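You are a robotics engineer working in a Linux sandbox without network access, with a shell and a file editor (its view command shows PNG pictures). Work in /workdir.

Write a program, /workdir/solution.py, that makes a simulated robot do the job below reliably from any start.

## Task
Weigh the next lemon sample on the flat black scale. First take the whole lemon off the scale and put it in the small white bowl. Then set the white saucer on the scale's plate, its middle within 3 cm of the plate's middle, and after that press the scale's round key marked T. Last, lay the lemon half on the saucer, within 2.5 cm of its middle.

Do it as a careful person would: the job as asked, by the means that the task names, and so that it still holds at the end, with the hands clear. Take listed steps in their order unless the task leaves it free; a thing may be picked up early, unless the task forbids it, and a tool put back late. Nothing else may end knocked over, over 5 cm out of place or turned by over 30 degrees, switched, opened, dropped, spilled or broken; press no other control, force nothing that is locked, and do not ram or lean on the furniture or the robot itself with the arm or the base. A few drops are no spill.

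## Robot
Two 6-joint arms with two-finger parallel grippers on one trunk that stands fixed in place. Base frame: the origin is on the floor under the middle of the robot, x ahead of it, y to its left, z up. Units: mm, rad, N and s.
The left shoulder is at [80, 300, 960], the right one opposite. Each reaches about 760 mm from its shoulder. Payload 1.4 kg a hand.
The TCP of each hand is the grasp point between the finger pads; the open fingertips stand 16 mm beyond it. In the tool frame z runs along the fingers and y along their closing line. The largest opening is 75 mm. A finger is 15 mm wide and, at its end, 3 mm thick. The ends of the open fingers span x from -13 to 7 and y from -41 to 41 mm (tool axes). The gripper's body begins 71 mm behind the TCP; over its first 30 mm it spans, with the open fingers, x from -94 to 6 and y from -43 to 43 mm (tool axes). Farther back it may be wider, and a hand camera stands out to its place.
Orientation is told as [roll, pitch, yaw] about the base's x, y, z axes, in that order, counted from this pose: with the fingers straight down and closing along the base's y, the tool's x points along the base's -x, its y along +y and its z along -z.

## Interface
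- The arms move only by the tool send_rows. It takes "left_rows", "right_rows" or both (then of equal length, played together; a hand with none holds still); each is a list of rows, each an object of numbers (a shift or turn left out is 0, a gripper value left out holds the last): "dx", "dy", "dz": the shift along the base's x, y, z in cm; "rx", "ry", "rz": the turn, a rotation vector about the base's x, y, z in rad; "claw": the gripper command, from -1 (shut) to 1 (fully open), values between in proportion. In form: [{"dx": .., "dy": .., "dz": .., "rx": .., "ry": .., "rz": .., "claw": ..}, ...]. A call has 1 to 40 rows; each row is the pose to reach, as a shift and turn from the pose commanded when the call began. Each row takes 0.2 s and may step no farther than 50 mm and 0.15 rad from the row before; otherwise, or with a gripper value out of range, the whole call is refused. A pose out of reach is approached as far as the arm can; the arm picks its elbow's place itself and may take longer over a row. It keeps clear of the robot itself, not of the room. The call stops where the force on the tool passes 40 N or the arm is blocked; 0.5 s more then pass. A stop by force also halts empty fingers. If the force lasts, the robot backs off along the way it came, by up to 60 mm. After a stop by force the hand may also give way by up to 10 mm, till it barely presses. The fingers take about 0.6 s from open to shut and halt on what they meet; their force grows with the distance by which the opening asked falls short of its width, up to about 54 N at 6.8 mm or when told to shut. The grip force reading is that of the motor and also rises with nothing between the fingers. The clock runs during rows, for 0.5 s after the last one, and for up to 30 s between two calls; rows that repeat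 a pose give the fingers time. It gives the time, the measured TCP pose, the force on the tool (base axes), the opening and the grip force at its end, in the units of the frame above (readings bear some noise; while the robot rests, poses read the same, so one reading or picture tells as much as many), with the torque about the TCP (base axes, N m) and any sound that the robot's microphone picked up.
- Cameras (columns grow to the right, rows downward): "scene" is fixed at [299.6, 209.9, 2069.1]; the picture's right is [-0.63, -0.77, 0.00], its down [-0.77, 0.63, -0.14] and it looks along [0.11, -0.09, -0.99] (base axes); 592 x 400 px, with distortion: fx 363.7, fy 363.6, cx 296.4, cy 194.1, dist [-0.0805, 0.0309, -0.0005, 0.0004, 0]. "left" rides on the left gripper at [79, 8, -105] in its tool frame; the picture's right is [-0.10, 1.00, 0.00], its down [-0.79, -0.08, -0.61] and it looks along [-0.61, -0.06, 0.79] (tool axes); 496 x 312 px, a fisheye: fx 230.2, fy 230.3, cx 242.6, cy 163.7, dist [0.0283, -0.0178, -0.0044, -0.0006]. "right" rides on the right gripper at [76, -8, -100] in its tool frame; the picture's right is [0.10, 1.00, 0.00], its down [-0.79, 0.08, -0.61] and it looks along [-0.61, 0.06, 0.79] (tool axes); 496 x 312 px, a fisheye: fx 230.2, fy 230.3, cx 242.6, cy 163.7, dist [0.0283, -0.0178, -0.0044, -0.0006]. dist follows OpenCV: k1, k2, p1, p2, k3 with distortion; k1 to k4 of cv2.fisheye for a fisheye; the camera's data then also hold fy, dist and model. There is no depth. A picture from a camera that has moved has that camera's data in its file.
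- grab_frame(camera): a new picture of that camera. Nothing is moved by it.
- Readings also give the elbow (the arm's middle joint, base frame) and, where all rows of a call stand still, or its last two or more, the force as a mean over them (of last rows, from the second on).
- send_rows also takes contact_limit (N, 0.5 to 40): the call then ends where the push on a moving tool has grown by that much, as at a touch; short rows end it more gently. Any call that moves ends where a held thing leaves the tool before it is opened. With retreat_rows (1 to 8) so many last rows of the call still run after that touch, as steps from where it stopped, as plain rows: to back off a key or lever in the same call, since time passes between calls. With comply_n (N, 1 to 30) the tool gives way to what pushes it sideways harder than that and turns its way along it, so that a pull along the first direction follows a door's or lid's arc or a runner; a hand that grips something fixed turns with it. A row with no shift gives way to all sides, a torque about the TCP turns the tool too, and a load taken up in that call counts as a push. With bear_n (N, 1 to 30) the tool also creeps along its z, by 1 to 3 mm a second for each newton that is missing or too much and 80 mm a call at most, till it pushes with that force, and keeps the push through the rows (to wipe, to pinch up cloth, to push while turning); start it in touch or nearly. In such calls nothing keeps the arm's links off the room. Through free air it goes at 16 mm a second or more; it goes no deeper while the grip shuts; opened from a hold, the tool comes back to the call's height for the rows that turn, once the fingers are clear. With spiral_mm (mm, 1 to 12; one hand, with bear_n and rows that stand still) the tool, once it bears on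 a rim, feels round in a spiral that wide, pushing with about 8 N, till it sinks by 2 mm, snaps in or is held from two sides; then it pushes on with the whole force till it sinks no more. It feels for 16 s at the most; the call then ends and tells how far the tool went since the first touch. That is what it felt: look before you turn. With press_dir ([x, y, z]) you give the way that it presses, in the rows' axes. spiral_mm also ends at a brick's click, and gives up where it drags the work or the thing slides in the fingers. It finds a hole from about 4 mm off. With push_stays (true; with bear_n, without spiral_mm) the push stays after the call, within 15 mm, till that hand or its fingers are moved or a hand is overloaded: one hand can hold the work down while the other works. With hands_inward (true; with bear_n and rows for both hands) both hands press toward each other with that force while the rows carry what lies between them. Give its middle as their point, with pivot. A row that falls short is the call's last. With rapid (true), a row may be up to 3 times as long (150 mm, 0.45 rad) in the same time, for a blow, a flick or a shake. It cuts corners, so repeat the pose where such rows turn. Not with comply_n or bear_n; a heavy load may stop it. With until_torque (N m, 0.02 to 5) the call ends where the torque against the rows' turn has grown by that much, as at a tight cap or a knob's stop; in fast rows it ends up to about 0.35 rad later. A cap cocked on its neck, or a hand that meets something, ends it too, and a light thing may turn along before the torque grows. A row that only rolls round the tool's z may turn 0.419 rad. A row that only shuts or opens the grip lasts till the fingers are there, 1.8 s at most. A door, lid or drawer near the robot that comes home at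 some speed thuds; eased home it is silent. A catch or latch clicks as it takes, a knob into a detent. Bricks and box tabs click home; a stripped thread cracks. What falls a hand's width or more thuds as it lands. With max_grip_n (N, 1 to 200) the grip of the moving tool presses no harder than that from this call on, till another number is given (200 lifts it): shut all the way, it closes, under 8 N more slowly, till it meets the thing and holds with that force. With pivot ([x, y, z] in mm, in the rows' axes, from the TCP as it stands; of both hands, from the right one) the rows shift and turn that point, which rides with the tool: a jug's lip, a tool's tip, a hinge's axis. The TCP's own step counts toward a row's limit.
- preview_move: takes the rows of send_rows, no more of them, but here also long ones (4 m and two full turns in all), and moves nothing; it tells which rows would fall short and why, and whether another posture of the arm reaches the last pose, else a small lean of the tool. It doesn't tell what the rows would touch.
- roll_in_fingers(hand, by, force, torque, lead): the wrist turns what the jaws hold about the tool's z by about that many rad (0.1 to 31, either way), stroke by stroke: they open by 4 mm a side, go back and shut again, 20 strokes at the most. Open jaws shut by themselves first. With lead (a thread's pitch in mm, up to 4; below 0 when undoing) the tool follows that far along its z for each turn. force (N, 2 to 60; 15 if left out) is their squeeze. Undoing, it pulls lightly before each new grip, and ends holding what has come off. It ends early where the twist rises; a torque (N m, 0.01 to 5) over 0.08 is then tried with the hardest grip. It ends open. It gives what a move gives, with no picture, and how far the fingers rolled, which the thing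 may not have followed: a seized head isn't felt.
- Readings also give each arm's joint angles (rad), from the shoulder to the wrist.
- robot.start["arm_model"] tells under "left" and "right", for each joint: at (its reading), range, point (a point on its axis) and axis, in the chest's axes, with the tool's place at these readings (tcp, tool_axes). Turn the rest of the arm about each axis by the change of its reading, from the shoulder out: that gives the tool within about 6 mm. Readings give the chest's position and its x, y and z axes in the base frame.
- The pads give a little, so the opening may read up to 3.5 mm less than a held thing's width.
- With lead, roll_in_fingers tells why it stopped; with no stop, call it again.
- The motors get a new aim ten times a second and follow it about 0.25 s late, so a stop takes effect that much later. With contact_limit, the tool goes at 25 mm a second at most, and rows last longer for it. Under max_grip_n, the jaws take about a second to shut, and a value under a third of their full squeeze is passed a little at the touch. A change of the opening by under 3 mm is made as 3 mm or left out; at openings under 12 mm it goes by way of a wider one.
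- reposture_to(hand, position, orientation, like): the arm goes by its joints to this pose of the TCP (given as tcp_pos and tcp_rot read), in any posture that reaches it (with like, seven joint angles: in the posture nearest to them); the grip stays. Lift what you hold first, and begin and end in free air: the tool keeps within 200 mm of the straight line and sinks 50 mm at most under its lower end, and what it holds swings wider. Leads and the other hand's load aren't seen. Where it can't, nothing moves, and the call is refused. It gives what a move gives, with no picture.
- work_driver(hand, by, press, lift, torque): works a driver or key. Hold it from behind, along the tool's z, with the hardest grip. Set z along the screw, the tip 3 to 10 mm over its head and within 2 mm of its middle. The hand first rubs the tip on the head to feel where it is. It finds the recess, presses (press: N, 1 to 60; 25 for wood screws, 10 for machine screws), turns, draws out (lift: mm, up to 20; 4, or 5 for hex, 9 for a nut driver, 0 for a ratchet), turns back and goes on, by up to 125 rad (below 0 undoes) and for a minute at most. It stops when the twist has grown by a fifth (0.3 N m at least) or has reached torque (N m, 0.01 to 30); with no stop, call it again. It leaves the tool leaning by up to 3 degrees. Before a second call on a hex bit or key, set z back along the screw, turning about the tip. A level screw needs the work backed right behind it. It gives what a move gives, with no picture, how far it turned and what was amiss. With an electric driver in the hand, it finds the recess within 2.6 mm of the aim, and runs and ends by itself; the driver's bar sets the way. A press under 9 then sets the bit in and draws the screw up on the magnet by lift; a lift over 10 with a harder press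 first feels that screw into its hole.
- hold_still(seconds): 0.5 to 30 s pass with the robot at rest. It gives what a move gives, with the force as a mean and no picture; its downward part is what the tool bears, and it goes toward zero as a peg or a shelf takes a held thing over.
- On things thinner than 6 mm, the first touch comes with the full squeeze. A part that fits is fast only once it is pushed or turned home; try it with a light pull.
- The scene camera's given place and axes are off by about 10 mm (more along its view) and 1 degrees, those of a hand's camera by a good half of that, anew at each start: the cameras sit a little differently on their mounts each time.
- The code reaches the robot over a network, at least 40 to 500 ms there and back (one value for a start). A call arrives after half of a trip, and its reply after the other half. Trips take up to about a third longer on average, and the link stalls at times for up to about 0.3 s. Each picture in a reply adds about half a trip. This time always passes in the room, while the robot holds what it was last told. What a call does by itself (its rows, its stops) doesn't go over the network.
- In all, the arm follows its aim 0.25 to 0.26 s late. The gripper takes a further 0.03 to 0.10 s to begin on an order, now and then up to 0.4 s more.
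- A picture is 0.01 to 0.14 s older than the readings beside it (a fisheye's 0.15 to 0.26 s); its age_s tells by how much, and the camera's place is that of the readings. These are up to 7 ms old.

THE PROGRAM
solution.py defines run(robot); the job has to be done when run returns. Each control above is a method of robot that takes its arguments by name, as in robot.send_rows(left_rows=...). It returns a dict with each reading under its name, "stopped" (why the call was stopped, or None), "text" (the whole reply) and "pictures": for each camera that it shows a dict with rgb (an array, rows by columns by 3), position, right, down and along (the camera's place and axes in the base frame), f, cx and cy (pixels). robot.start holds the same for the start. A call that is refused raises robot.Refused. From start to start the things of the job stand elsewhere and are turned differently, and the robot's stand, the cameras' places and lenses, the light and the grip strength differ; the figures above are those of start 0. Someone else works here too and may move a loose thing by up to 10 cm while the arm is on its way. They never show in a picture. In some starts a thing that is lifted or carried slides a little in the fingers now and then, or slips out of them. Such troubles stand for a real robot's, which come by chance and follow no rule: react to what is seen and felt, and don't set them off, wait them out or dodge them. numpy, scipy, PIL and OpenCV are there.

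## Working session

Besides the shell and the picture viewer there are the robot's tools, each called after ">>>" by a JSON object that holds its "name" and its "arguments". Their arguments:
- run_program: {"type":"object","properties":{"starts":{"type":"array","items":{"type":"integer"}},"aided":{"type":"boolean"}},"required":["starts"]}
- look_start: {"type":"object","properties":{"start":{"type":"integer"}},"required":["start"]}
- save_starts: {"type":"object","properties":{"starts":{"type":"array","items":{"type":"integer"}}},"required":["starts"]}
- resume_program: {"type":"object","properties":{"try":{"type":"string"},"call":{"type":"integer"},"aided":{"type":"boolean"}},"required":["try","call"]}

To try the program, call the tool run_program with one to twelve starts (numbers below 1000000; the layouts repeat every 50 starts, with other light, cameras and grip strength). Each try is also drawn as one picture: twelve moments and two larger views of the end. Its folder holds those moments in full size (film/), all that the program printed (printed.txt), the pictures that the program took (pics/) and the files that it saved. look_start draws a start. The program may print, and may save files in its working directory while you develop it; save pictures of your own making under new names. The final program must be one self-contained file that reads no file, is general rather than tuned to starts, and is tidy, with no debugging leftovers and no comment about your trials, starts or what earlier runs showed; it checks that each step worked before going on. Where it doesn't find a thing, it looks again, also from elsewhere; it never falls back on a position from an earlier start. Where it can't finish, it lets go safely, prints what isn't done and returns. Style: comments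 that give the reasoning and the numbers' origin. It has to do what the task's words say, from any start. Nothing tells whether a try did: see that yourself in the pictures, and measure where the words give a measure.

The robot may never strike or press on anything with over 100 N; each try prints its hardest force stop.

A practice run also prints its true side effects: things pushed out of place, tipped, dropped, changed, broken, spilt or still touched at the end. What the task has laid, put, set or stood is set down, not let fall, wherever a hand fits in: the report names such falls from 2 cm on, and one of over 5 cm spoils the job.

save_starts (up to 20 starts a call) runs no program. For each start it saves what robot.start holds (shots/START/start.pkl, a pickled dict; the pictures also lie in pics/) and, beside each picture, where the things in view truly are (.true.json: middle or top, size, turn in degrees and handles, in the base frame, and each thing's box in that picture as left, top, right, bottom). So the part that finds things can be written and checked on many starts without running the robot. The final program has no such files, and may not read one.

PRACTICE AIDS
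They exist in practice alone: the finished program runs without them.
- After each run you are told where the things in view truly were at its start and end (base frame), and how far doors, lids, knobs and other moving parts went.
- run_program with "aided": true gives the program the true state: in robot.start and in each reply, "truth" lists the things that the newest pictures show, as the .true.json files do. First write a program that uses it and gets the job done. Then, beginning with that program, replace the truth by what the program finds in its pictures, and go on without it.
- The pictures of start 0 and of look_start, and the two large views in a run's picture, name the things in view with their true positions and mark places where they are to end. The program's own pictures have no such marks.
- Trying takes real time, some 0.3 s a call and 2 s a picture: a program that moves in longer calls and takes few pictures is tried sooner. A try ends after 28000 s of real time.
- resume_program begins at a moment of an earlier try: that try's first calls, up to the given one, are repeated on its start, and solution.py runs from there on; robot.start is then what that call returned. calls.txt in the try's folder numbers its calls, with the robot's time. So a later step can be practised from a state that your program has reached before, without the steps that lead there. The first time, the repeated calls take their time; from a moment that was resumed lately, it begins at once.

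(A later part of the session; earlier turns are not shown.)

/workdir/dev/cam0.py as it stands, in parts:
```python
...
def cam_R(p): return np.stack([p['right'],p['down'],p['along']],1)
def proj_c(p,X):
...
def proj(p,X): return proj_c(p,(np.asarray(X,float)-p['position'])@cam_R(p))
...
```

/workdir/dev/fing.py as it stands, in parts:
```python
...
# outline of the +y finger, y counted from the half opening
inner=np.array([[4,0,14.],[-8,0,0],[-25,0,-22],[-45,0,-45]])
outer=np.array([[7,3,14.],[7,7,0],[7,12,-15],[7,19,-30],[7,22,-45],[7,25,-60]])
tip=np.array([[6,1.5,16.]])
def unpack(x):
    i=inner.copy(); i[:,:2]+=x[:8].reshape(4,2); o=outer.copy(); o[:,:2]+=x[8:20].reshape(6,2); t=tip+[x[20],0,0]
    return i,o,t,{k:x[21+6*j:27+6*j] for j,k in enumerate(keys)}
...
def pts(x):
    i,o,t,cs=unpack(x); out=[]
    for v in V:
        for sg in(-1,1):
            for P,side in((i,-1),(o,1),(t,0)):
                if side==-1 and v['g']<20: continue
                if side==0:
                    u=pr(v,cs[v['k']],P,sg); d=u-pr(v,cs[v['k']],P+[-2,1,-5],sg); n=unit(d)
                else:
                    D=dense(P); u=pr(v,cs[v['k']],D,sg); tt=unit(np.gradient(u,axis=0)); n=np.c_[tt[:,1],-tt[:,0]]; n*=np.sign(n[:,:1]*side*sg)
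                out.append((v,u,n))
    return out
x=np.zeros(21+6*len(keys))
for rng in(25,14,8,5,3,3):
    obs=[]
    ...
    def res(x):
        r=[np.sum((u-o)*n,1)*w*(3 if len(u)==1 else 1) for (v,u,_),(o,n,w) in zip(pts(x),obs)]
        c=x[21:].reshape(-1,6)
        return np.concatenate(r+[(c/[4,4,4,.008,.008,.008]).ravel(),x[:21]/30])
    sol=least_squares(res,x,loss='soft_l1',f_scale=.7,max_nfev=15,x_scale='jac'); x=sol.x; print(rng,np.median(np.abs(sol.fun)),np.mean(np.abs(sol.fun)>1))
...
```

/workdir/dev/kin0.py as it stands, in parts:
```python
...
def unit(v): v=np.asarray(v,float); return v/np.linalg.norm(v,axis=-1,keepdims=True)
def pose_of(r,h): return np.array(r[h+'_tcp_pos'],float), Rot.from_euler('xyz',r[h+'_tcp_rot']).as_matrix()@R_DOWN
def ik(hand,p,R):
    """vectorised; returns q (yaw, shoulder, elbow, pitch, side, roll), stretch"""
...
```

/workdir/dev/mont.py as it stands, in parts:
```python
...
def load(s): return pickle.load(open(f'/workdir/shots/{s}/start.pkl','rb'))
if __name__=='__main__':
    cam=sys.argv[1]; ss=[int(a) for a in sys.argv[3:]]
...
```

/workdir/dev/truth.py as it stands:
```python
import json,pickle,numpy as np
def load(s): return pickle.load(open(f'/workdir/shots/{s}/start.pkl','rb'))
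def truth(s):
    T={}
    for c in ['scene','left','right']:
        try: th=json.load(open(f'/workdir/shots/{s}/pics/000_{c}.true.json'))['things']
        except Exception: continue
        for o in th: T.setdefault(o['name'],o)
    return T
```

View /workdir/v/a.png

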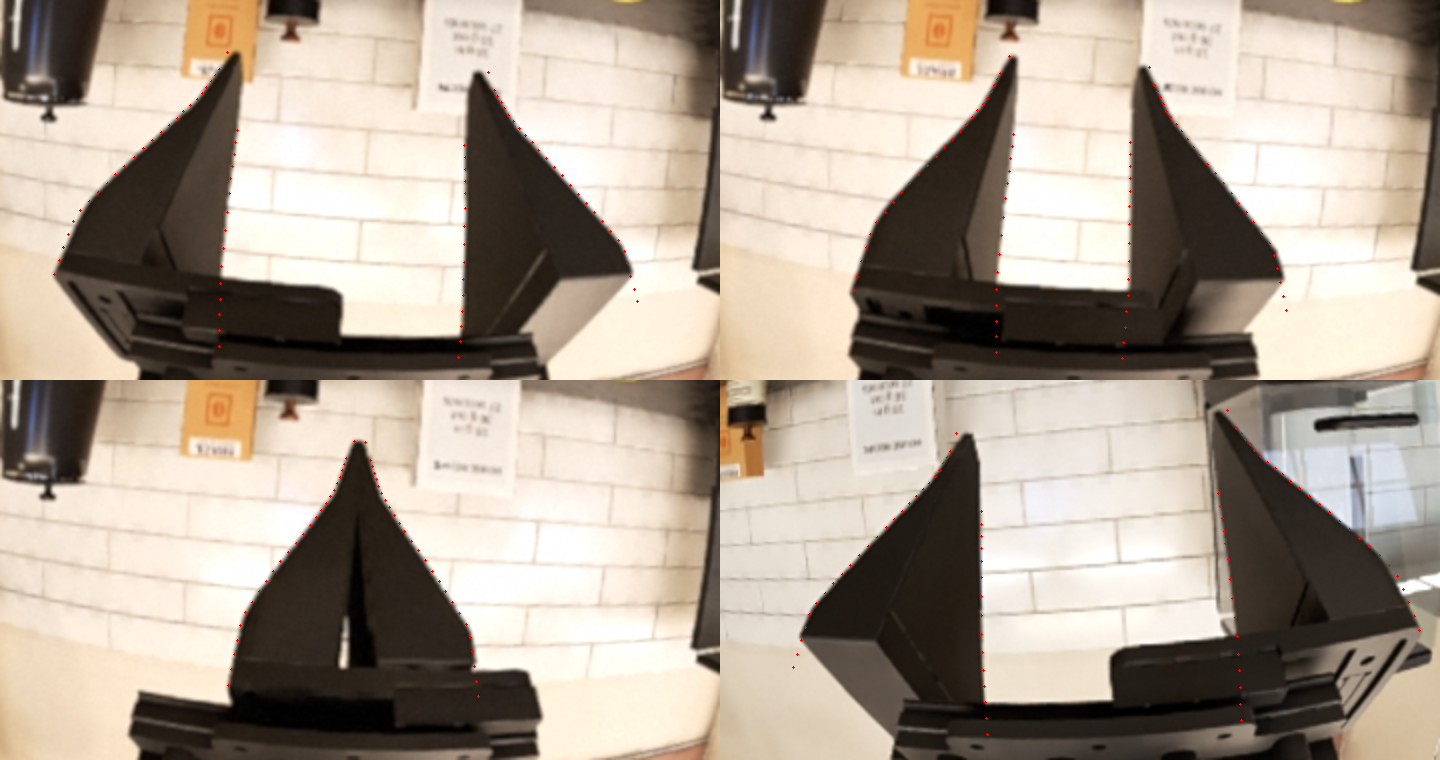

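```bash
cd /workdir; cat > dev/fing2.py <<'E'
import sys; sys.path.insert(0,'dev')
from kin0 import *; from cam0 import *
from scipy.optimize import least_squares
V=[]
for s in (8,16,23):
    for e in pickle.load(open(f'runs/005_start{s}/log.pkl','rb')):
        if e['tag']!='cal': continue
        h=e['cam']; p,R=pose_of(e['read'],h); pic=e['pic']
        V.append(dict(k=(s,h),pic=pic,g=e['read'][h+'_finger_gap'],C=(pic['position']-p)@R,Rc=R.T@cam_R(pic),im=pic['rgb'].astype(np.float32).max(2)))
keys=sorted({v['k'] for v in V}); crops=[]
for v in V:
    v['tips']=[]
    for sg in(-1,1):
        u=proj_c(v['pic'],(np.array([4,sg*(v['g']/2+1),16])-v['C'])@v['Rc']); x0,y0=(u-[16,16]).astype(int)
        c=cv2.resize(v['im'][y0:y0+40,x0:x0+32],None,fx=6,fy=6,interpolation=cv2.INTER_CUBIC)
        lo=np.percentile(c,5); m=(c<lo+45).astype(np.uint8); m=cv2.morphologyEx(m,cv2.MORPH_OPEN,np.ones((7,7)))
        n,l,st,_=cv2.connectedComponentsWithStats(m); j=1+st[1:,4].argmax(); yy,xx=np.nonzero(l==j); k=yy<yy.min()+5
        t=np.array([xx[k].mean(),yy.min()]); v['tips'].append((t+.5)/6-.5+[x0,y0])
        c=cv2.cvtColor(c.clip(0,255).astype(np.uint8),cv2.COLOR_GRAY2BGR); cv2.circle(c,tuple(t.astype(int)),2,(0,0,255),-1); crops.append(c[:150,30:160])
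cv2.imwrite('v/a.png',np.vstack([np.hstack(crops[i:i+8]) for i in range(0,48,8)]))
np.set_printoptions(precision=2,suppress=True)
for k in keys:
    W=[v for v in V if v['k']==k]
    def res(x): return np.concatenate([proj_c(v['pic'],(x[:3]+[0,sg*(v['g']/2+x[3]*(v['g']>5)),0]-v['C'])@v['Rc'])-t for v in W for sg,t in zip((-1,1),v['tips'])])
    s=least_squares(res,[4,0,16,1.],loss='soft_l1'); print(k,s.x,np.abs(s.fun).max())
E
time python3 dev/fing2.py
```

```text
(8, 'left') [10.97  2.37 17.25  1.55] 0.5406881970165784
(8, 'right') [ 3.27 -2.96 18.72  1.77] 0.4229741469975181
(16, 'left') [ 8.42  0.42 14.95 -0.07] 11.906955003646871
(16, 'right') [10.35 -0.81  9.41  1.41] 0.4633698364415295
(23, 'left') [ 0.4   4.6  13.86  1.67] 23.520249820374076
(23, 'right') [ 7.69 -1.19 14.63  1.41] 0.32520365501932247
real	0m0.765s
user	0m0.820s
sys	0m0.109s
```

View /workdir/v/a.png

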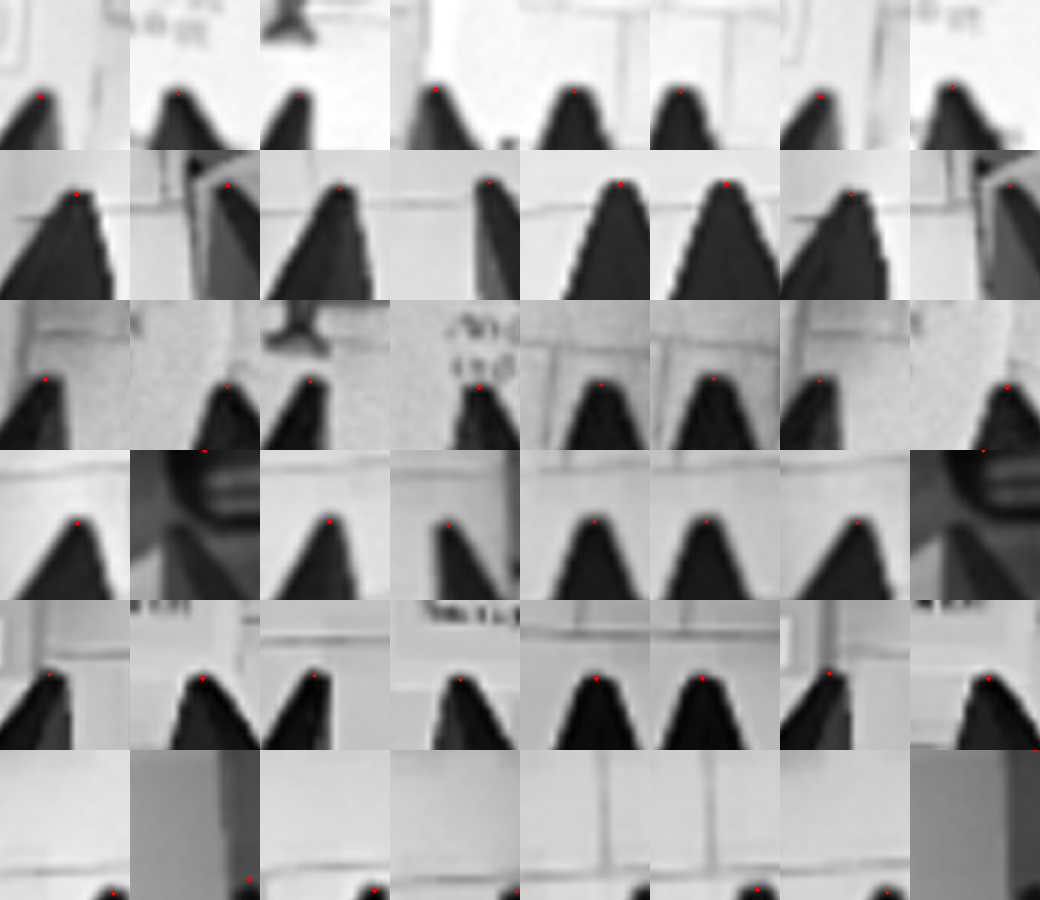

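```bash
cd /workdir; python3 - <<'E'
s=open('dev/fing.py').read()
s=s.replace("inner=np.array([[4,0,14.],[-8,0,0],[-25,0,-22],[-45,0,-45]])","inner=np.array([[4,0,14.],[-12,0,7],[-30,0,-10],[-50,0,-35]])")
s=s.replace("[[7,3,14.],[7,7,0],[7,12,-15],[7,19,-30],[7,22,-45],[7,25,-60]]","[[7,3,14.],[7,5,4],[7,8,-6],[7,14,-21],[7,20,-36],[7,24,-50]]")
s=s.replace("tip=np.array([[6,1.5,16.]])","tip=np.array([[6.5,1.5,15.5]])").replace("t=tip+[x[20],0,0]","t=tip")
s=s.replace("n=unit(d)","n=np.array([[0,-1.]])").replace("(3 if len(u)==1 else 1)","(5 if len(u)==1 else 1)")
s=s.replace("x=np.zeros(21+6*len(keys))","x=np.zeros(21+6*len(keys))\nfor j,t in enumerate([[10.97,2.37,17.25],[3.27,-2.96,18.72],[4,0.4,20],[10.35,-.81,9.41],[2,4.6,14],[7.69,-1.19,14.63]]): x[21+6*j:24+6*j]=np.array([6.5,0,15.5])-t")
s=s.replace("(25,14,8,5,3,3)","(9,6,4,3,2.5,2)").replace("x[:21]/30","x[:21]/8")
open('dev/fing.py','w').write(s)
E
time python3 dev/fing.py | tail -22
```

```text
(23, 'right') [array([  80.5,   -8.8, -104.4]), array([  80.3,   -8.6, -104.3])]
9 0.2912889571140438 0.06395663956639566
6 0.2833874666174596 0.05907859078590786
4 0.2720443326609536 0.05582655826558266
3 0.273601125417838 0.06883468834688347
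2.5 0.2729789067294133 0.07208672086720867
2 0.261425668828695 0.06883468834688347
[[-16.   -0.3  14. ]
 [-23.5   0.1   7. ]
 [-37.7   1.1 -10. ]
 [-62.4   2.9 -35. ]] [[  4.3   3.1  14. ]
 [  4.3   4.9   4. ]
 [  4.7   6.5  -6. ]
 [  4.5  13.  -21. ]
 [  4.7  19.4 -36. ]
 [  5.   23.7 -50. ]] [[ 6.5  1.5 15.5]]
(8, 'left') [-8.5 -2.8  6.9] [-0.2  0.   0. ]
(8, 'right') [-0.3  2.1  7.2] [-0.5 -0.6  0.1]
(16, 'left') [ 0.2 -0.6 -0.6] [-0.4 -0.  -0.4]
(16, 'right') [-7.2 -0.1 14.3] [-0.3 -0.1 -0.2]
(23, 'left') [ 1.  -4.6  9.5] [-0.1  0.3  0. ]
(23, 'right') [-5.1  0.8  9. ] [-0.1  0.1 -0. ]
real	0m37.218s
user	0m41.123s
sys	0m0.117s
```

View /workdir/v/a.png

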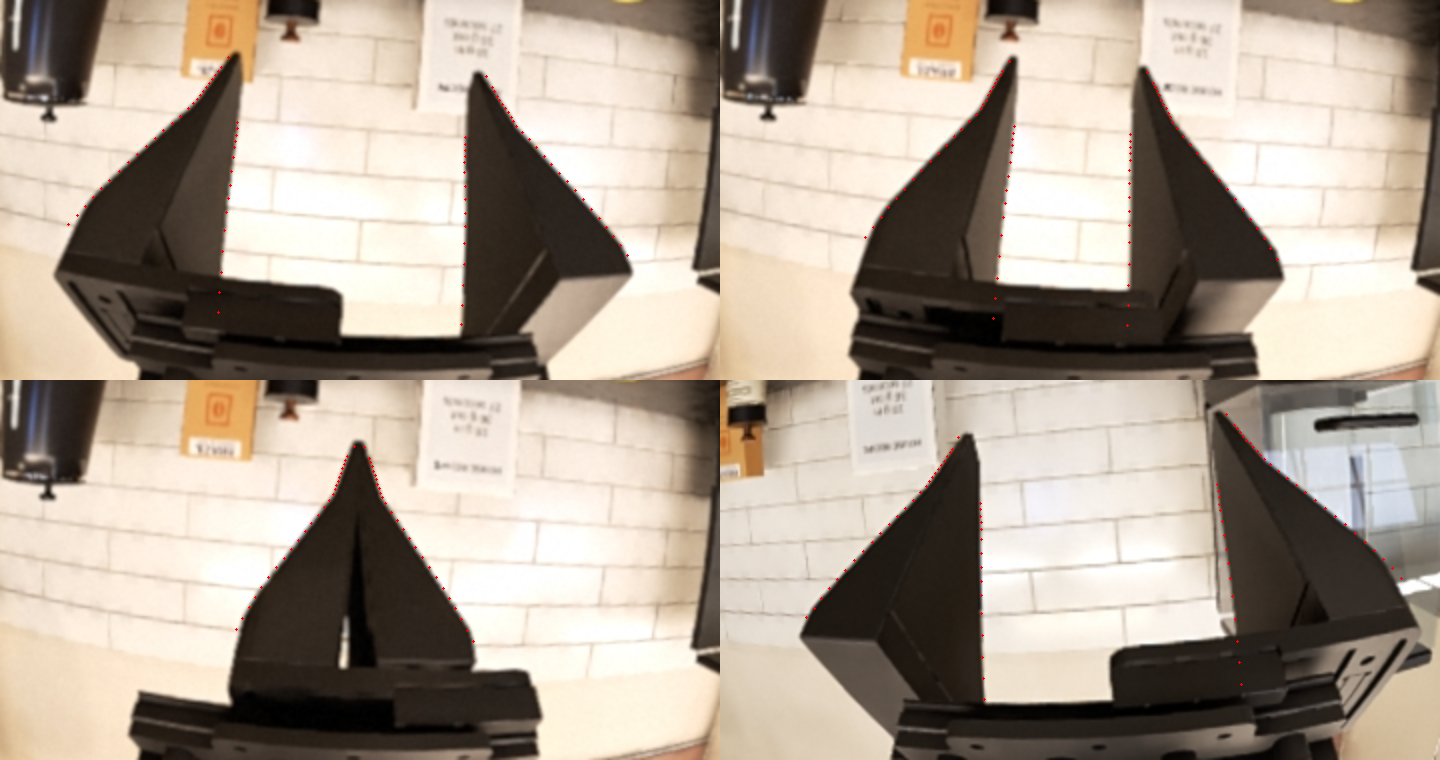

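```bash
cd /workdir; python3 - <<'E'
s=open('dev/fing.py').read()
s=s.replace("x[:21]/8])","x[:21]/8,30*(c[[0,1,3,5],:3].mean(0)-(np.array([6.5,0,15.5])-np.mean([[10.97,2.37,17.25],[3.27,-2.96,18.72],[10.35,-.81,9.41],[7.69,-1.19,14.63]],0)))*[1,0,1]])")
s=s.replace("[[7,3,14.],[7,5,4],[7,8,-6],[7,14,-21],[7,20,-36],[7,24,-50]]","[[7,3,14.],[7,5,4],[7,8,-8],[7,12,-22],[7,18,-36],[7,24,-52]]").replace("[-50,0,-35]","[-45,0,-28]")
open('dev/fing.py','w').write(s)
E
time python3 dev/fing.py | tail -18
```

```text
3 0.255679842579876 0.04707792207792208
2.5 0.25517302183731627 0.05248917748917749
2 0.25327017421426734 0.050865800865800864
[[ -6.3   0.1  14. ]
 [-12.8  -0.    7. ]
 [-27.2   0.7 -10. ]
 [-43.5   1.9 -28. ]] [[  8.1   1.3  14. ]
 [  8.2   3.4   4. ]
 [  7.7   5.4  -8. ]
 [  8.7   9.3 -22. ]
 [  8.4  15.7 -36. ]
 [  8.7  21.9 -52. ]] [[ 6.5  1.5 15.5]]
(8, 'left') [-4.6 -3.  -1.9] [-0.4 -0.   0. ]
(8, 'right') [ 3.1  2.3 -1.7] [-0.3 -0.4  0. ]
(16, 'left') [ 3.7 -1.3 -9.5] [-0.5  0.2 -0.7]
(16, 'right') [-3.5 -0.1  5.5] [-0.1 -0.1 -0.3]
(23, 'left') [ 3.7 -4.6  0.8] [-0.2  0.9  0.1]
(23, 'right') [-1.2  0.9  0. ] [ 0.   0.  -0.1]
real	0m28.154s
user	0m30.008s
sys	0m0.166s
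```

```bash
cd /workdir; cat > dev/scalemap.py <<'E'
import sys; sys.path.insert(0,'dev')
from truth import *; from cam0 import *
def blob(pic,c,z,chan,rad):
    g=np.arange(-rad,rad+.1,1.); X,Y=np.meshgrid(c[0]+g,c[1]+g); u=proj(pic,np.dstack([X,Y,0*X+z])).astype(np.float32)
    im=cv2.remap(pic['rgb'],u[...,0],u[...,1],cv2.INTER_LINEAR).astype(float)
    ch=(im[...,:2].min(2)-im[...,2]) if chan=='y' else im.min(2)
    m=(ch>(50 if chan=='y' else 90)).astype(np.uint8); n,l,st,ce=cv2.connectedComponentsWithStats(m)
    if n<2: return None
    j=1+np.argmin(np.linalg.norm(ce[1:]-rad,axis=1)+1000*(st[1:,4]<1500)); return ce[j]-rad+c[:2],st[j,4]
acc=[];errs=[]
for s in range(50):
    T=truth(s); pic=load(s)['pictures']['scene']
    if 'kitchen scale pan' not in T: continue
    A=[];B=[]
    for nm,z,ch,rad,area in(('lemon',966,'y',90,(3000,4500)),('lemon half',928,'y',70,(2300,3400)),('sugar bowl',960,'w',100,(6800,8900)),('saucer',939,'w',130,(16500,19000))):
        c=np.array(T[nm]['centre']); b=blob(pic,c,z,ch,rad)
        if b and area[0]<b[1]<area[1] and np.linalg.norm(b[0]-c[:2])<50: A.append(c[:2]);B.append(b[0])
    if len(A)<4: continue
    A=np.array(A);B=np.array(B); a=A@[1,1j]; b=B@[1,1j]; k=np.vdot(a-a.mean(),b-b.mean())/np.vdot(a-a.mean(),a-a.mean())
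    errs.append([*(B-A).mean(0),100*(abs(k)-1),np.degrees(np.angle(k)),np.abs((a-a.mean())*k+b.mean()-b).max()])
    pan=T['kitchen scale pan']; e=np.exp(1j*np.radians(pan['yaw']+90))
    U,V=np.meshgrid(np.arange(100,-100,-.25),np.arange(110,-140,-.25)); w=(pan['top'][0]+1j*pan['top'][1])+(V+1j*U)*e; w=(w-a.mean())*k+b.mean()
    u=proj(pic,np.dstack([w.real,w.imag,0*U+938])).astype(np.float32); im=cv2.remap(pic['rgb'],u[...,0],u[...,1],cv2.INTER_CUBIC).astype(np.float32)
    if acc:
        sh,_=cv2.phaseCorrelate(acc[0][740:960,200:700,1],im[740:960,200:700,1]); SH.append(sh); im=cv2.warpAffine(im,np.float32([[1,0,-sh[0]],[0,1,-sh[1]]]),im.shape[1::-1])
    else: SH=[(0,0)]
    acc.append(im)
np.set_printoptions(precision=2,suppress=True)
errs=np.array(errs); print(len(errs),errs.mean(0),errs.std(0),np.abs(errs).max(0)); m=np.median(SH,0); print(m)
im=cv2.warpAffine(np.median(acc,0),np.float32([[1,0,m[0]],[0,1,m[1]]]),acc[0].shape[1::-1])
b=(im.min(2)>95).astype(np.uint8); n,l,st,ce=cv2.connectedComponentsWithStats(b)
for j in range(1,n):
    if st[j,4]>100: print('fwd',110-st[j,1]/4,110-(st[j,1]+st[j,3])/4,'left',100-st[j,0]/4,100-(st[j,0]+st[j,2])/4,st[j,4]/16,110-ce[j,1]/4,100-ce[j,0]/4)
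cv2.imwrite('v/a.png',cv2.resize((255*(im.clip(0,255)/255)**.6)[:,:,::-1],None,fx=.7,fy=.7))
E
python3 dev/scalemap.py
```

```text
26 [-0.1   2.89 -0.55 -0.02  1.14] [11.49 12.35  1.05  0.7   0.45] [19.97 33.72  2.57  1.74  2.43]
[0.15 1.14]
fwd 75.75 69.0 left 21.75 -20.0 217.75 72.27296211251435 0.7093857634902463
fwd -91.0 -116.0 left 29.5 -31.25 1103.3125 -103.52241828584377 0.22449442021186883
fwd -97.25 -108.5 left -51.75 -59.5 60.5625 -102.26289989680083 -55.481424148606806
fwd -100.5 -105.0 left -18.25 -21.75 12.5 -102.58875 -19.822500000000005[ WARN:0@3.591] global loadsave.cpp:1063 imwrite_ Unsupported depth image for selected encoder is fallbacked to CV_8U.
```

View /workdir/v/a.png

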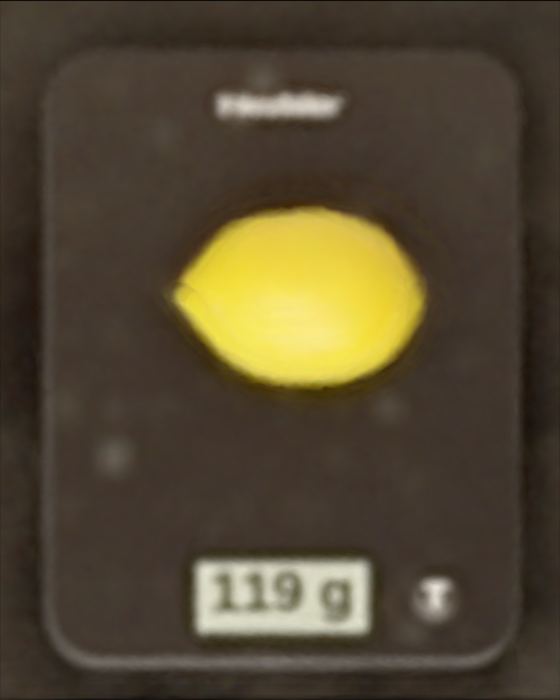

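```bash
cd /workdir; cat > dev/ba.py <<'E'
import sys; sys.path.insert(0,'dev')
from kin0 import *; from cam0 import *
from scipy.optimize import least_squares
from scipy.sparse import lil_matrix
np.set_printoptions(precision=1,suppress=True,linewidth=200)
MOUNT={(8,'left'):[-4.6,-3,-1.9],(8,'right'):[3.1,2.3,-1.7],(16,'left'):[3.7,-1.3,-9.5],(16,'right'):[-3.5,-.1,5.5],(23,'left'):[3.7,-4.6,.8],(23,'right'):[-1.2,.9,0]}
PROF={'lemon':np.array([[-39,3],[-35,11],[-28,19],[-18,26],[-7,29],[5,29],[16,26],[27,19],[37,10],[46,2.]]),
 'lemon half':np.array([[0,29],[8,28.3],[16,26],[24,21.5],[31,14],[36,7],[38,1.]]),
 'sugar bowl':np.array([[0,22],[6,30],[13,37],[22,43],[32,47],[41,49],[43,48.]]),
 'saucer':np.array([[0,35],[16,73],[18,74.5],[20,73.5]])}
A=np.linspace(0,2*np.pi,48,endpoint=False)
def cloud(name,prof):
    if name=='disp': return np.array([[-104+a*prof[0,0],b*prof[0,1],0] for a in(-1,1) for b in(-1,1)])
    P=np.stack([np.outer(prof[:,1],np.cos(A)),np.outer(prof[:,1],np.sin(A)),np.outer(prof[:,0],A*0+1)],-1).reshape(-1,3)
    return P[:,[0,2,1]] if name=='lemon' else P
PROF['disp']=np.array([[12,30.]])
def S(im,u): u=u.astype(np.float32); sh=u.shape[:-1]; u=u.reshape(-1,u.shape[-2],2); return cv2.remap(im,u[...,0],u[...,1],cv2.INTER_LINEAR,borderMode=cv2.BORDER_REPLICATE).reshape(sh)
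def outline(X,n=60):
    v=unit(X.mean(0)); e1=unit(np.cross(v,[.3,1,.1])); e2=np.cross(v,e1); g=np.c_[X@e1,X@e2]/np.maximum(X@v,1)[:,None]
    idx=cv2.convexHull(g.astype(np.float32),returnPoints=False)[:,0]; idx=np.r_[idx,idx[0]]
    s=np.r_[0,np.cumsum(np.linalg.norm(np.diff(g[idx],axis=0),axis=1))]; t=(np.arange(n)+.5)/n*s[-1]; j=np.searchsorted(s,t)-1
    return idx[j],idx[j+1],((t-s[j])/(s[j+1]-s[j]))[:,None]
def cam(v,e):
    R=Rot.from_rotvec(e[3:]).as_matrix()@v['R']; return v['p']+e[:3]+R@v['C'],R@v['Rc']
def edgepts(v,e,name,shift=0):
    C,Rc=cam(v,e); X=(cloud(name,PROF[name])+v['obj'][name]-C)@Rc+shift
    if unit(X.mean(0))[2]<.45: return None
    a,b,w=outline(X); P=X[a]*(1-w)+X[b]*w; u=proj_c(v['pic'],P); t=unit(proj_c(v['pic'],P+unit(X[b]-X[a])*.2)-u); n=np.c_[t[:,1],-t[:,0]]
    n*=np.sign(np.sum(n*(u-u.mean(0)),1))[:,None]; return a,b,w,u,n
def load():
  V=[]
  for s in (8,16,23):
    L=pickle.load(open(f'runs/005_start{s}/log.pkl','rb')); T={}
    for e in L:
        for o in e.get('truth') or []: T.setdefault(o['name'],o)
    for e in L:
        for o in e.get('truth') or []: T[o['name']]=o
        if e['tag']!='obj': continue
        h=e['cam']; p,R=pose_of(e['read'],h); pic=e['pic']; im=pic['rgb'].astype(np.float32)
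        obj={k:np.array(T[k]['centre']) for k in PROF if k!='disp'}
        for k in obj:
            if k!='lemon': obj[k][2]=920
        obj['disp']=np.array(T['kitchen scale pan']['top'])
        v=dict(s=s,h=h,p=p,R=R,pic=pic,C=(pic['position']-p)@R+MOUNT[s,h],Rc=R.T@cam_R(pic),obj=obj,read=e['read'],y=(im[...,0]+im[...,1])/2-im[...,2],w=im.min(2))
        m=np.zeros(im.shape[:2],np.uint8); cv2.circle(m,(243,164),248,1,-1); m[:2]=0;m[-2:]=0;m[:,:2]=0;m[:,-2:]=0
        for sg in(-1,1):
            F=np.array([[7,38,16],[-7,37.5,15],[8,41,4],[8,46,-20],[-45,37.5,-28],[9,61,-52],[9,61,-70],[-80,37.5,-70]])*[1,sg,1]
            cv2.fillConvexPoly(m,cv2.convexHull(proj_c(pic,(F-v['C'])@v['Rc']).astype(np.int32)),0)
        m[240:,90:390]=0; v['m']=cv2.erode(m,np.ones((7,7))).astype(np.float32); V.append(v)
  return V
def search(v,name,u,n,rng):
    im=v['y' if 'lemon' in name else 'w']; t=np.arange(-rng,rng+.01,.25); P=u[:,None]+n[:,None]*t[:,None]; N=n[:,None]
    g=S(im,P-N*.9)-S(im,P+N*.9); j=g.argmax(1); o=u+n*t[j][:,None]
    return o,(g.max(1)>25)&(S(v['m'],o[None])[0]>.9)&(j>0)&(j<len(t)-1)
if __name__=='__main__':
  V=load(); E=np.zeros((len(V),6))
  for i,v in enumerate(V):
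    G={}
    for c in'yw':
        b=cv2.GaussianBlur(v[c],(0,0),3); G[c]=[cv2.Sobel(b,-1,1,0)*v['m'],cv2.Sobel(b,-1,0,1)*v['m']]
    def score(e):
        sc=0
        for name in PROF:
            r=edgepts(v,e,name)
            if r is None: continue
            u,n=r[3:]; g=G['y' if 'lemon' in name else 'w']; U=u[None]+D[:,None]
            sc=sc+np.sqrt(np.clip(-(S(g[0],U)*n[:,0]+S(g[1],U)*n[:,1]),0,150)).sum(1)*(1 if 'lemon' in name else .5)
        return sc
    D=np.stack(np.meshgrid(np.arange(-36,37,2.),np.arange(-36,37,2.)),-1).reshape(-1,2)
    C,Rc=cam(v,E[i]); best=max(((score(np.r_[0,0,0,Rc[:,2]*a]),a) for a in np.radians([-4,-2,0,2,4])),key=lambda t:t[0].max())
    d=D[best[0].argmax()]; rv=Rc@[d[1]/230,-d[0]/230,best[1]]; Rn=Rot.from_rotvec(rv).as_matrix()
    # turn about the camera
    e0=np.r_[0,0,0,Rc[:,2]*best[1]]; C0=cam(v,e0)[0]; E[i]=np.r_[C0-(v['p']+Rn@v['R']@v['C']),rv]
  names=list(PROF); 
  def vres(v,e,prof,off):
    C,Rc=cam(v,e); out=[]
    for name,(a,b,w,o,n) in v['obs'].items():
        X=(cloud(name,prof[name])+v['obj'][name]+off[name]-C)@Rc; out.append(np.sum((proj_c(v['pic'],X[a]*(1-w)+X[b]*w)-o)*n,1))
    return np.concatenate(out+[e/[15,15,15,.1,.1,.1]])
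  zero={k:0 for k in PROF}
  def observe(v,e,rng):
    v['obs']={}
    for name in PROF:
        r=edgepts(v,e,name)
        if r is None: continue
        a,b,w,u,n=r; o,ok=search(v,name,u,n,min(rng,4) if name=='disp' else rng)
        if ok.sum()>20: v['obs'][name]=(a[ok],b[ok],w[ok],o[ok],n[ok])
  for i,v in enumerate(V):
    for rng in(10,8,5,3,3):
        observe(v,E[i],rng); E[i]=least_squares(lambda e:vres(v,e,PROF,zero),E[i],loss='cauchy',f_scale=rng/4,x_scale=[1,1,1,.01,.01,.01],max_nfev=15).x
  for it in range(3):
    # shapes given the poses, then poses given the shapes
    for name in names:
        P0=PROF[name].copy(); W=[(v,e) for v,e in zip(V,E) if name in v['obs'] and len(v['obs'])>=3]
        def f(x):
            P=P0.copy()
            if name=='disp': P+=x[:2]
            else: P[:,1]+=x
            out=[]
            for v,e in W:
                C,Rc=cam(v,e); a,b,w,o,n=v['obs'][name]; X=(cloud(name,P)+v['obj'][name]-C)@Rc; out.append(np.sum((proj_c(v['pic'],X[a]*(1-w)+X[b]*w)-o)*n,1))
            f.P=P; return np.concatenate(out+[x])
        s=least_squares(f,np.zeros(max(2,len(P0))),loss='cauchy',f_scale=.7,max_nfev=10); f(s.x); PROF[name]=f.P
        if it==2: print(name,len(W),np.median(np.abs(s.fun)).round(2),f.P.tolist().__repr__()[:0],np.round(f.P,1).tolist())
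    for i,v in enumerate(V):
        observe(v,E[i],2.5); s=least_squares(lambda e:vres(v,e,PROF,zero),E[i],loss='cauchy',f_scale=.7,x_scale=[1,1,1,.01,.01,.01],max_nfev=15); E[i]=s.x; v['med']=np.median(np.abs(s.fun))
  pickle.dump((E,PROF,[(v['s'],v['h'],v['p'],v['R'],v['read'],v['med'],len(v['obs'])) for v in V]),open('dev/ba.pkl','wb'))
  for v,e in list(zip(V,E))[::2]: print(v['s'],v['h'][0],len(v['obs']),round(v['med'],2),e[:3],np.degrees(e[3:]),'tool',np.degrees(e[3:])@v['R'])
  ims=[]
  for v,e in list(zip(V,E))[::11]:
    im=v['pic']['rgb'][:,:,::-1].copy()
    for name in PROF:
        r=edgepts(v,e,name)
        if r is not None:
            for a in r[3]: cv2.circle(im,tuple(np.round(a).astype(int)),1,(0,0,255),-1)
    ims.append(im)
  cv2.imwrite('v/a.png',np.vstack([np.hstack(ims[i:i+3]) for i in(0,3,6)]))
E
time python3 dev/ba.py
```

```text
lemon 74 0.31  [[-39.0, 4.0], [-35.0, 12.4], [-28.0, 21.1], [-18.0, 26.4], [-7.0, 28.7], [5.0, 28.8], [16.0, 27.1], [27.0, 22.3], [37.0, 10.0], [46.0, 1.7]]
lemon half 57 0.21  [[0.0, 28.9], [8.0, 28.7], [16.0, 26.4], [24.0, 22.2], [31.0, 15.0], [36.0, 8.0], [38.0, 3.1]]
sugar bowl 54 0.22  [[0.0, 19.0], [6.0, 31.2], [13.0, 41.3], [22.0, 44.6], [32.0, 46.5], [41.0, 50.1], [43.0, 49.0]]
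saucer 42 0.21  [[0.0, 5.1], [16.0, 71.2], [18.0, 75.2], [20.0, 74.0]]
disp 61 0.21  [[12.4, 30.4]]
8 r 5 0.28 [-1.7  1.7 -6. ] [ 0.4  2.4 -0.1] tool [-1.5  1.9  0.1]
8 r 5 0.27 [-2.2  2.9 -5.8] [ 1.   2.4 -0.6] tool [-1.   2.   1.5]
8 r 3 0.21 [-0.2 -3.4 -2.2] [-0.1  2.5 -0.3] tool [-1.7  1.8 -0.2]
8 r 3 0.24 [-0.8 -9.6 -1.6] [-1.7  3.  -0.9] tool [-2.4  2.1  1.5]
8 r 5 0.24 [ 1.3 -6.4 -5.6] [-1.6  1.6 -0.4] tool [ 1.2  1.9 -0.7]
8 r 2 0.21 [-0.9 -1.9 -8.7] [-3.3  0.7 -1.3] tool [ 2.2 -2.7 -1. ]
8 r 3 0.24 [-0.  -9.  -1.8] [-1.7  2.9 -0.5] tool [-2.7  2.   0.3]
8 r 3 0.24 [-2.4 -6.  -1.2] [-1.3  2.9 -0.6] tool [-0.7  2.8  1.4]
8 r 3 0.23 [-2.1 -5.2 -4.3] [ 0.1  1.5 -0.6] tool [-1.3  0.8  0.5]
8 l 5 0.24 [-1.8 -0.8  2.7] [ 1.1 -1.2  0.4] tool [-1.1 -1.2  0.5]
8 l 4 0.22 [-2.8 -0.6  3.3] [ 1.1 -1.2  0.5] tool [-0.9 -1.3  0.5]
8 l 4 0.21 [-5.  -4.1  4.2] [ 1.  -1.9  0.8] tool [-2.2  0.2  0.4]
8 l 3 0.24 [-4.6 -3.8  4.1] [ 1.  -1.5  0.5] tool [-1.4 -0.9  0.8]
8 l 4 0.23 [-5.2 -1.7  7. ] [ 0.8 -1.6  1. ] tool [-1.4  1.3  0.5]
8 l 4 0.23 [-3.  -0.9  3.2] [ 1.1 -1.6  1.3] tool [-2.2 -0.   0.7]
8 l 3 0.28 [-1.6 -1.2  4.5] [ 1.  -1.5  0.4] tool [-1.7  0.6  0.2]
8 l 4 0.23 [-3.2 -0.3  4.1] [ 0.9 -1.6  0.8] tool [-1.2 -1.5 -0.3]
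16 r 3 0.26 [  0.3   5.3 -12.2] [ 0.4  3.5 -1.3] tool [1.3 2.7 2.2]
16 r 2 0.24 [-2.1 -2.7 -9.4] [-2.5  2.2 -0.9] tool [ 3.3 -0.4 -0.7]
16 r 2 0.19 [ 1.   0.3 -9.8] [-1.8  3.9 -0.7] tool [ 4.2 -1.1  0.1]
16 r 5 0.24 [ 3.7 -8.8 -7.5] [-3.9  1.4 -0.9] tool [ 4.  -0.  -1.2]
16 r 4 0.24 [  1.9  -5.7 -11. ] [-3.   3.3 -1. ] tool [1.5 4.3 0.6]
16 r 5 0.26 [ 3.6 -8.3 -9.6] [-3.8  1.6 -1. ] tool [ 3.3  1.8 -2. ]
16 r 5 0.24 [ 1.  -6.7 -4.2] [-3.9  1.7 -0.4] tool [ 4.2  0.5 -0.8]
16 r 2 0.21 [-1.2 -2.3 -7.7] [-2.4  4.  -0.7] tool [-1.5  4.5  0.6]
16 r 3 0.26 [ 0.7 -4.4 -8.5] [-2.4  2.6 -1.2] tool [ 2.8  2.4 -0.8]
16 l 1 0.12 [-2.3 -1.  -4.4] [-1.4  2.4  1.5] tool [ 0.4  2.4 -2. ]
16 l 3 0.22 [ 3.3  7.8 -3.8] [1.7 2.  1.5] tool [ 1.8  1.5 -1.9]
16 l 3 0.24 [ 0.1  8.9 -6.6] [1.6 2.1 1.4] tool [-1.8  2.3 -0.6]
16 l 3 0.25 [ 0.5  4.7 -7.4] [0.3 3.3 0.6] tool [-2.7  2.  -0.7]
16 l 4 0.21 [ 0.1  8.8 -6.3] [1.7 2.1 1.5] tool [-1.5  2.5 -0.9]
16 l 4 0.24 [ 1.1  7.1 -7.3] [1.3 3.  1. ] tool [ 0.6  2.3 -2.4]
16 l 1 0.14 [ 2.1  5.1 -2.7] [-1.5  2.9  0.1] tool [ 3.2 -0.7 -0.6]
23 r 1 0.23 [-5.4 -0.6  6.1] [ 2.  -2.8  0.3] tool [-2.2 -1.9  1.9]
23 r 2 0.26 [-5.1  1.1  6.3] [ 2.2 -1.8 -3.9] tool [ 2.  -1.4  4.1]
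23 r 3 0.21 [-6.1  2.1  3.3] [-0.6 -2.4 -4.2] tool [3.2 0.2 3.6]
23 r 3 0.22 [-5.7  1.1  8.9] [ 0.3 -1.2 -4.2] tool [1.7 1.8 3.6]
23 r 4 0.19 [-2.4  4.5  5.4] [ 0.4 -2.6 -3.4] tool [-2.3 -1.6  3.3]
23 r 3 0.25 [-3.9  2.6  3.7] [-0.   0.5 -3.6] tool [0.2 1.7 3.2]
23 r 3 0.21 [-8.1  3.5  7.5] [ 0.5 -2.8 -4.3] tool [3.  1.2 4. ]
23 r 5 0.25 [-3.6  4.5  3.9] [ 0.1  0.1 -3.8] tool [ 1.2 -2.1  3. ]
23 r 2 0.23 [-0.3  1.9  5.1] [-0.2 -2.1 -4.1] tool [-1.1 -2.6  3.7]
23 l 1 0.13 [-6.8  1.1 11. ] [ 0.3 -5.   0.4] tool [ 3.7 -3.4  0.5]
23 l 2 0.21 [-6.5  0.9  9.8] [ 0.1 -5.3 -0.2] tool [ 1.4 -4.9  1.2]
23 l 4 0.23 [ -8.5 -10.8   9. ] [-1.9 -3.8  0.3] tool [-1.2 -4.1  0.4]
23 l 3 0.2 [-7.7 -3.1 11.7] [-0.6 -4.4 -0.3] tool [-0.2 -3.4  2.9]
23 l 4 0.25 [-10.9  -9.1  14. ] [-1.9 -3.6  0.2] tool [-2.4 -3.2 -0.2]
23 l 3 0.18 [-11.7  -8.2  15.3] [-2.7 -3.2  0.4] tool [-2.4 -3.4 -0.1]
23 l 1 0.13 [-5.  -1.   7.9] [-0.7 -5.2  1.3] tool [ 2.6 -4.3 -1.8]
23 l 2 0.18 [-3.5 -2.   7. ] [-1.2 -4.8  0.1] tool [ 1.7 -4.5 -0.9]
real	0m17.172s
user	0m19.049s
sys	0m0.447s
```

View /workdir/v/a.png

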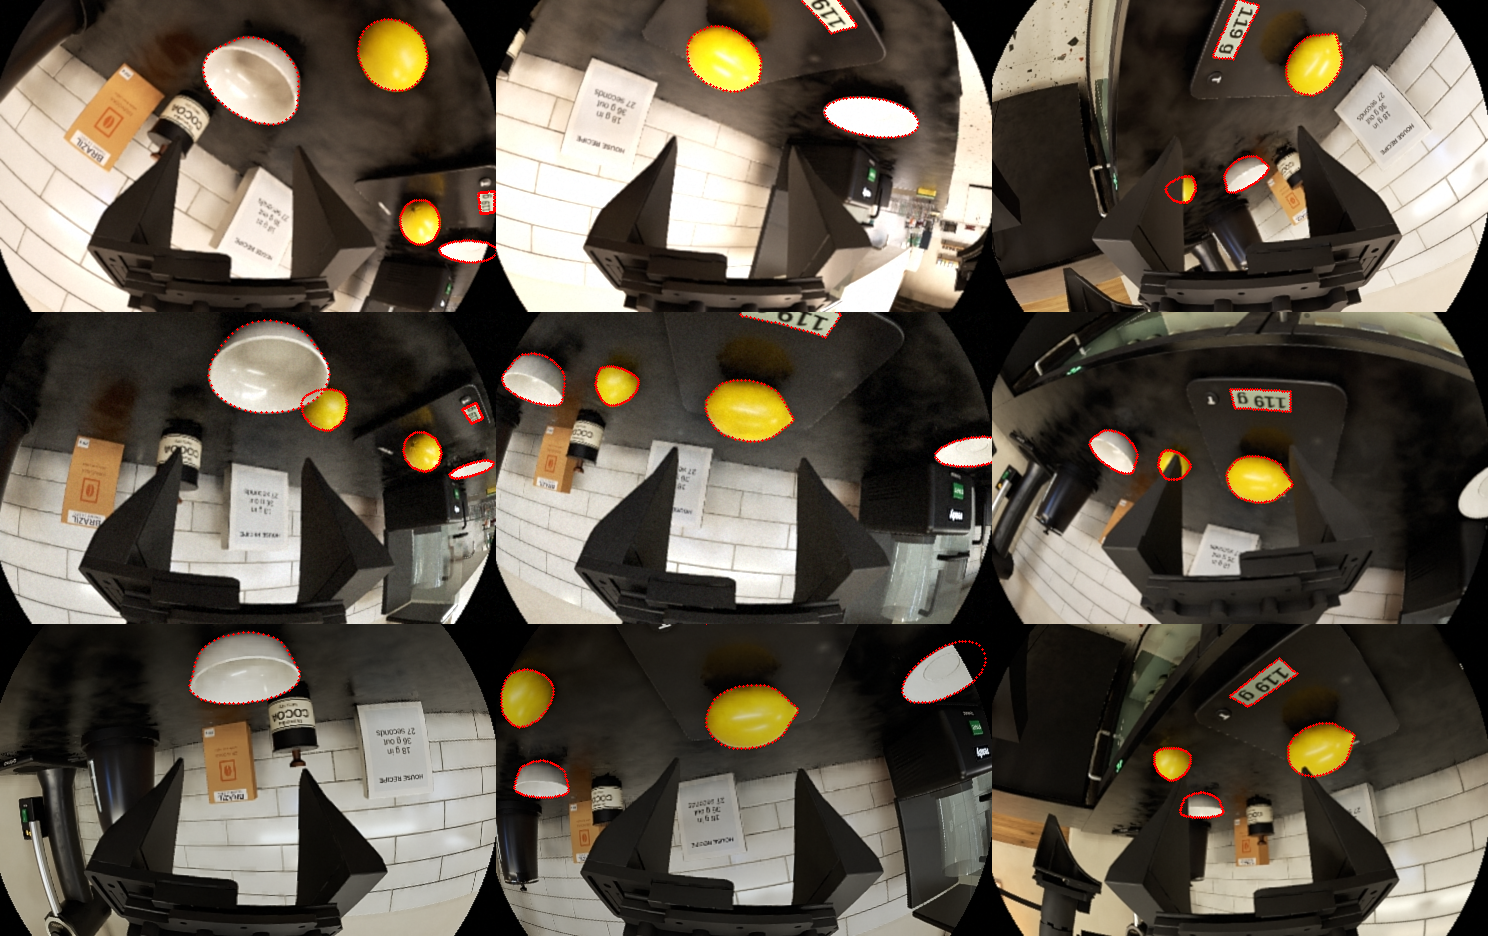

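```bash
cd /workdir; cat > dev/errm.py <<'E'
import sys; sys.path.insert(0,'dev')
from kin0 import *
np.set_printoptions(precision=1,suppress=True,linewidth=200)
E,PROF,V=pickle.load(open('dev/ba.pkl','rb'))
for key in sorted({v[:2] for v in V}):
    W=[(v,e) for v,e in zip(V,E) if v[:2]==key and v[6]>=3]; h=key[1]; rows=[]
    for v,e in W:
        q=ik(h,v[2],v[3])[0]; q2=ik(h,v[2]+e[:3],Rot.from_rotvec(e[3:]).as_matrix()@v[3])[0]
        rows.append(np.r_[np.degrees(q),np.degrees(q2-q)])
    rows=np.array(rows); print(key,len(W),'mean',rows[:,6:].mean(0),'sd',rows[:,6:].std(0))
    if key[0] in(16,23) and h=='right': print(rows[np.argsort(rows[:,4])])
E
python3 dev/errm.py
```

```text
(8, 'left') 14 mean [-1.1 -1.2  1.3 -1.   2.3 -0.4] sd [0.4 0.5 0.7 0.6 0.6 0.3]
(8, 'right') 15 mean [-0.4  2.3 -3.6  3.9  0.2  0.2] sd [0.4 1.  2.2 1.8 0.4 0.6]
(16, 'left') 12 mean [ 0.6  2.3 -3.5  3.9 -0.2 -0.8] sd [0.3 1.1 2.3 1.3 0.5 0.3]
(16, 'right') 11 mean [ 0.2  3.  -3.5  4.  -2.   0.2] sd [0.4 0.7 1.6 1.2 0.2 0.7]
[[ 41.5  29.5  58.3  54.1 -26.1  28.7  -0.4   3.1  -3.8   4.1  -1.9  -0.6]
 [ 38.2   7.2  87.   56.2 -16.1  54.9  -0.3   2.5  -2.2   3.1  -2.2  -0.5]
 [ 21.   25.2  68.5  47.4 -15.9  20.7   0.1   3.1  -4.    4.2  -1.9   0.2]
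 [ 16.6  21.1  75.   44.  -15.   26.8   0.3   3.2  -3.7   4.1  -2.2   0.7]
 [ 27.4   4.4  88.3  51.8  -8.3  67.9  -0.1   1.7  -0.8   1.9  -2.1  -0.1]
 [ 32.1  26.9  53.9  82.2  -6.5  48.5   0.2   3.7  -5.3   5.1  -2.4  -0.1]
 [ 27.5  16.2  73.8  59.3   3.1  31.1   0.1   3.1  -3.8   4.4  -2.1   0. ]
 [ 22.8  18.   74.   55.3   7.7  22.    0.2   2.9  -3.4   4.1  -2.1   0.2]
 [ 26.   22.   65.6  47.7  10.1  -0.9  -0.2   3.8  -5.3   5.8  -1.5  -0.2]
 [ -5.7  24.1  62.   56.7  16.8 -20.2   0.9   4.   -5.6   5.5  -1.9   1.1]
 [-15.3  14.5  82.8  41.6  28.3   2.    1.2   1.8  -0.9   1.8  -1.9   1.8]]
(23, 'left') 10 mean [-1.7 -4.5  6.3 -5.9  1.7 -1.2] sd [0.9 2.3 3.8 2.1 0.8 0.9]
(23, 'right') 14 mean [ 1.5 -1.7  1.5 -1.2 -2.7  4.9] sd [0.3 0.9 1.6 1.1 0.3 0.3]
[[  32.    16.8   77.5   43.8  -17.4   88.2    1.5   -1.9    1.7   -1.2   -2.5    5. ]
 [  34.    27.4   63.7   52.2  -15.    37.2    1.5   -1.5    1.8   -1.3   -3.     5. ]
 [  45.2   27.    55.7   80.4  -10.9  -51.7    2.1   -1.1    0.5   -0.5   -3.5    5.7]
 [  24.6   15.4   71.3   71.2   -5.6  -36.9    1.3   -2.4    2.6   -2.2   -2.7    5.1]
 [  29.2   16.4   73.2   76.3   -5.3   92.8    1.7   -2.4    2.4   -1.9   -2.3    4.8]
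 [  43.    15.5   72.4   68.2    0.   -71.1    1.6   -0.4   -1.1    0.7   -3.     5.1]
 [  38.3   24.4   56.2   82.2    1.6  -37.7    1.9   -1.6    1.1   -0.8   -3.1    5.1]
 [  16.2   25.5   55.5   84.5    4.   -51.6    1.3   -3.5    4.8   -3.6   -2.7    4.9]
 [  14.1   24.    60.2   77.2    4.6  -20.2    1.2   -2.1    2.3   -1.8   -2.6    4.6]
 [   3.1   15.4   72.8   78.1    6.4   36.3    1.    -2.5    2.5   -2.    -2.4    4.5]
 [  34.8   13.2   78.6   69.6    6.9 -110.6    1.7   -0.7   -0.3   -0.4   -2.7    5.1]
 [  10.1   12.    71.    69.2   12.6   -7.5    1.1   -2.     1.6   -1.2   -2.6    4.6]
 [  29.    34.1   43.6   70.9   16.   -95.9    1.2    0.2   -1.4    0.5   -2.3    4.4]
 [  14.9   10.6   84.3   50.2   22.1   29.8    1.4   -2.     1.8   -1.4   -2.9    4.6]]
```

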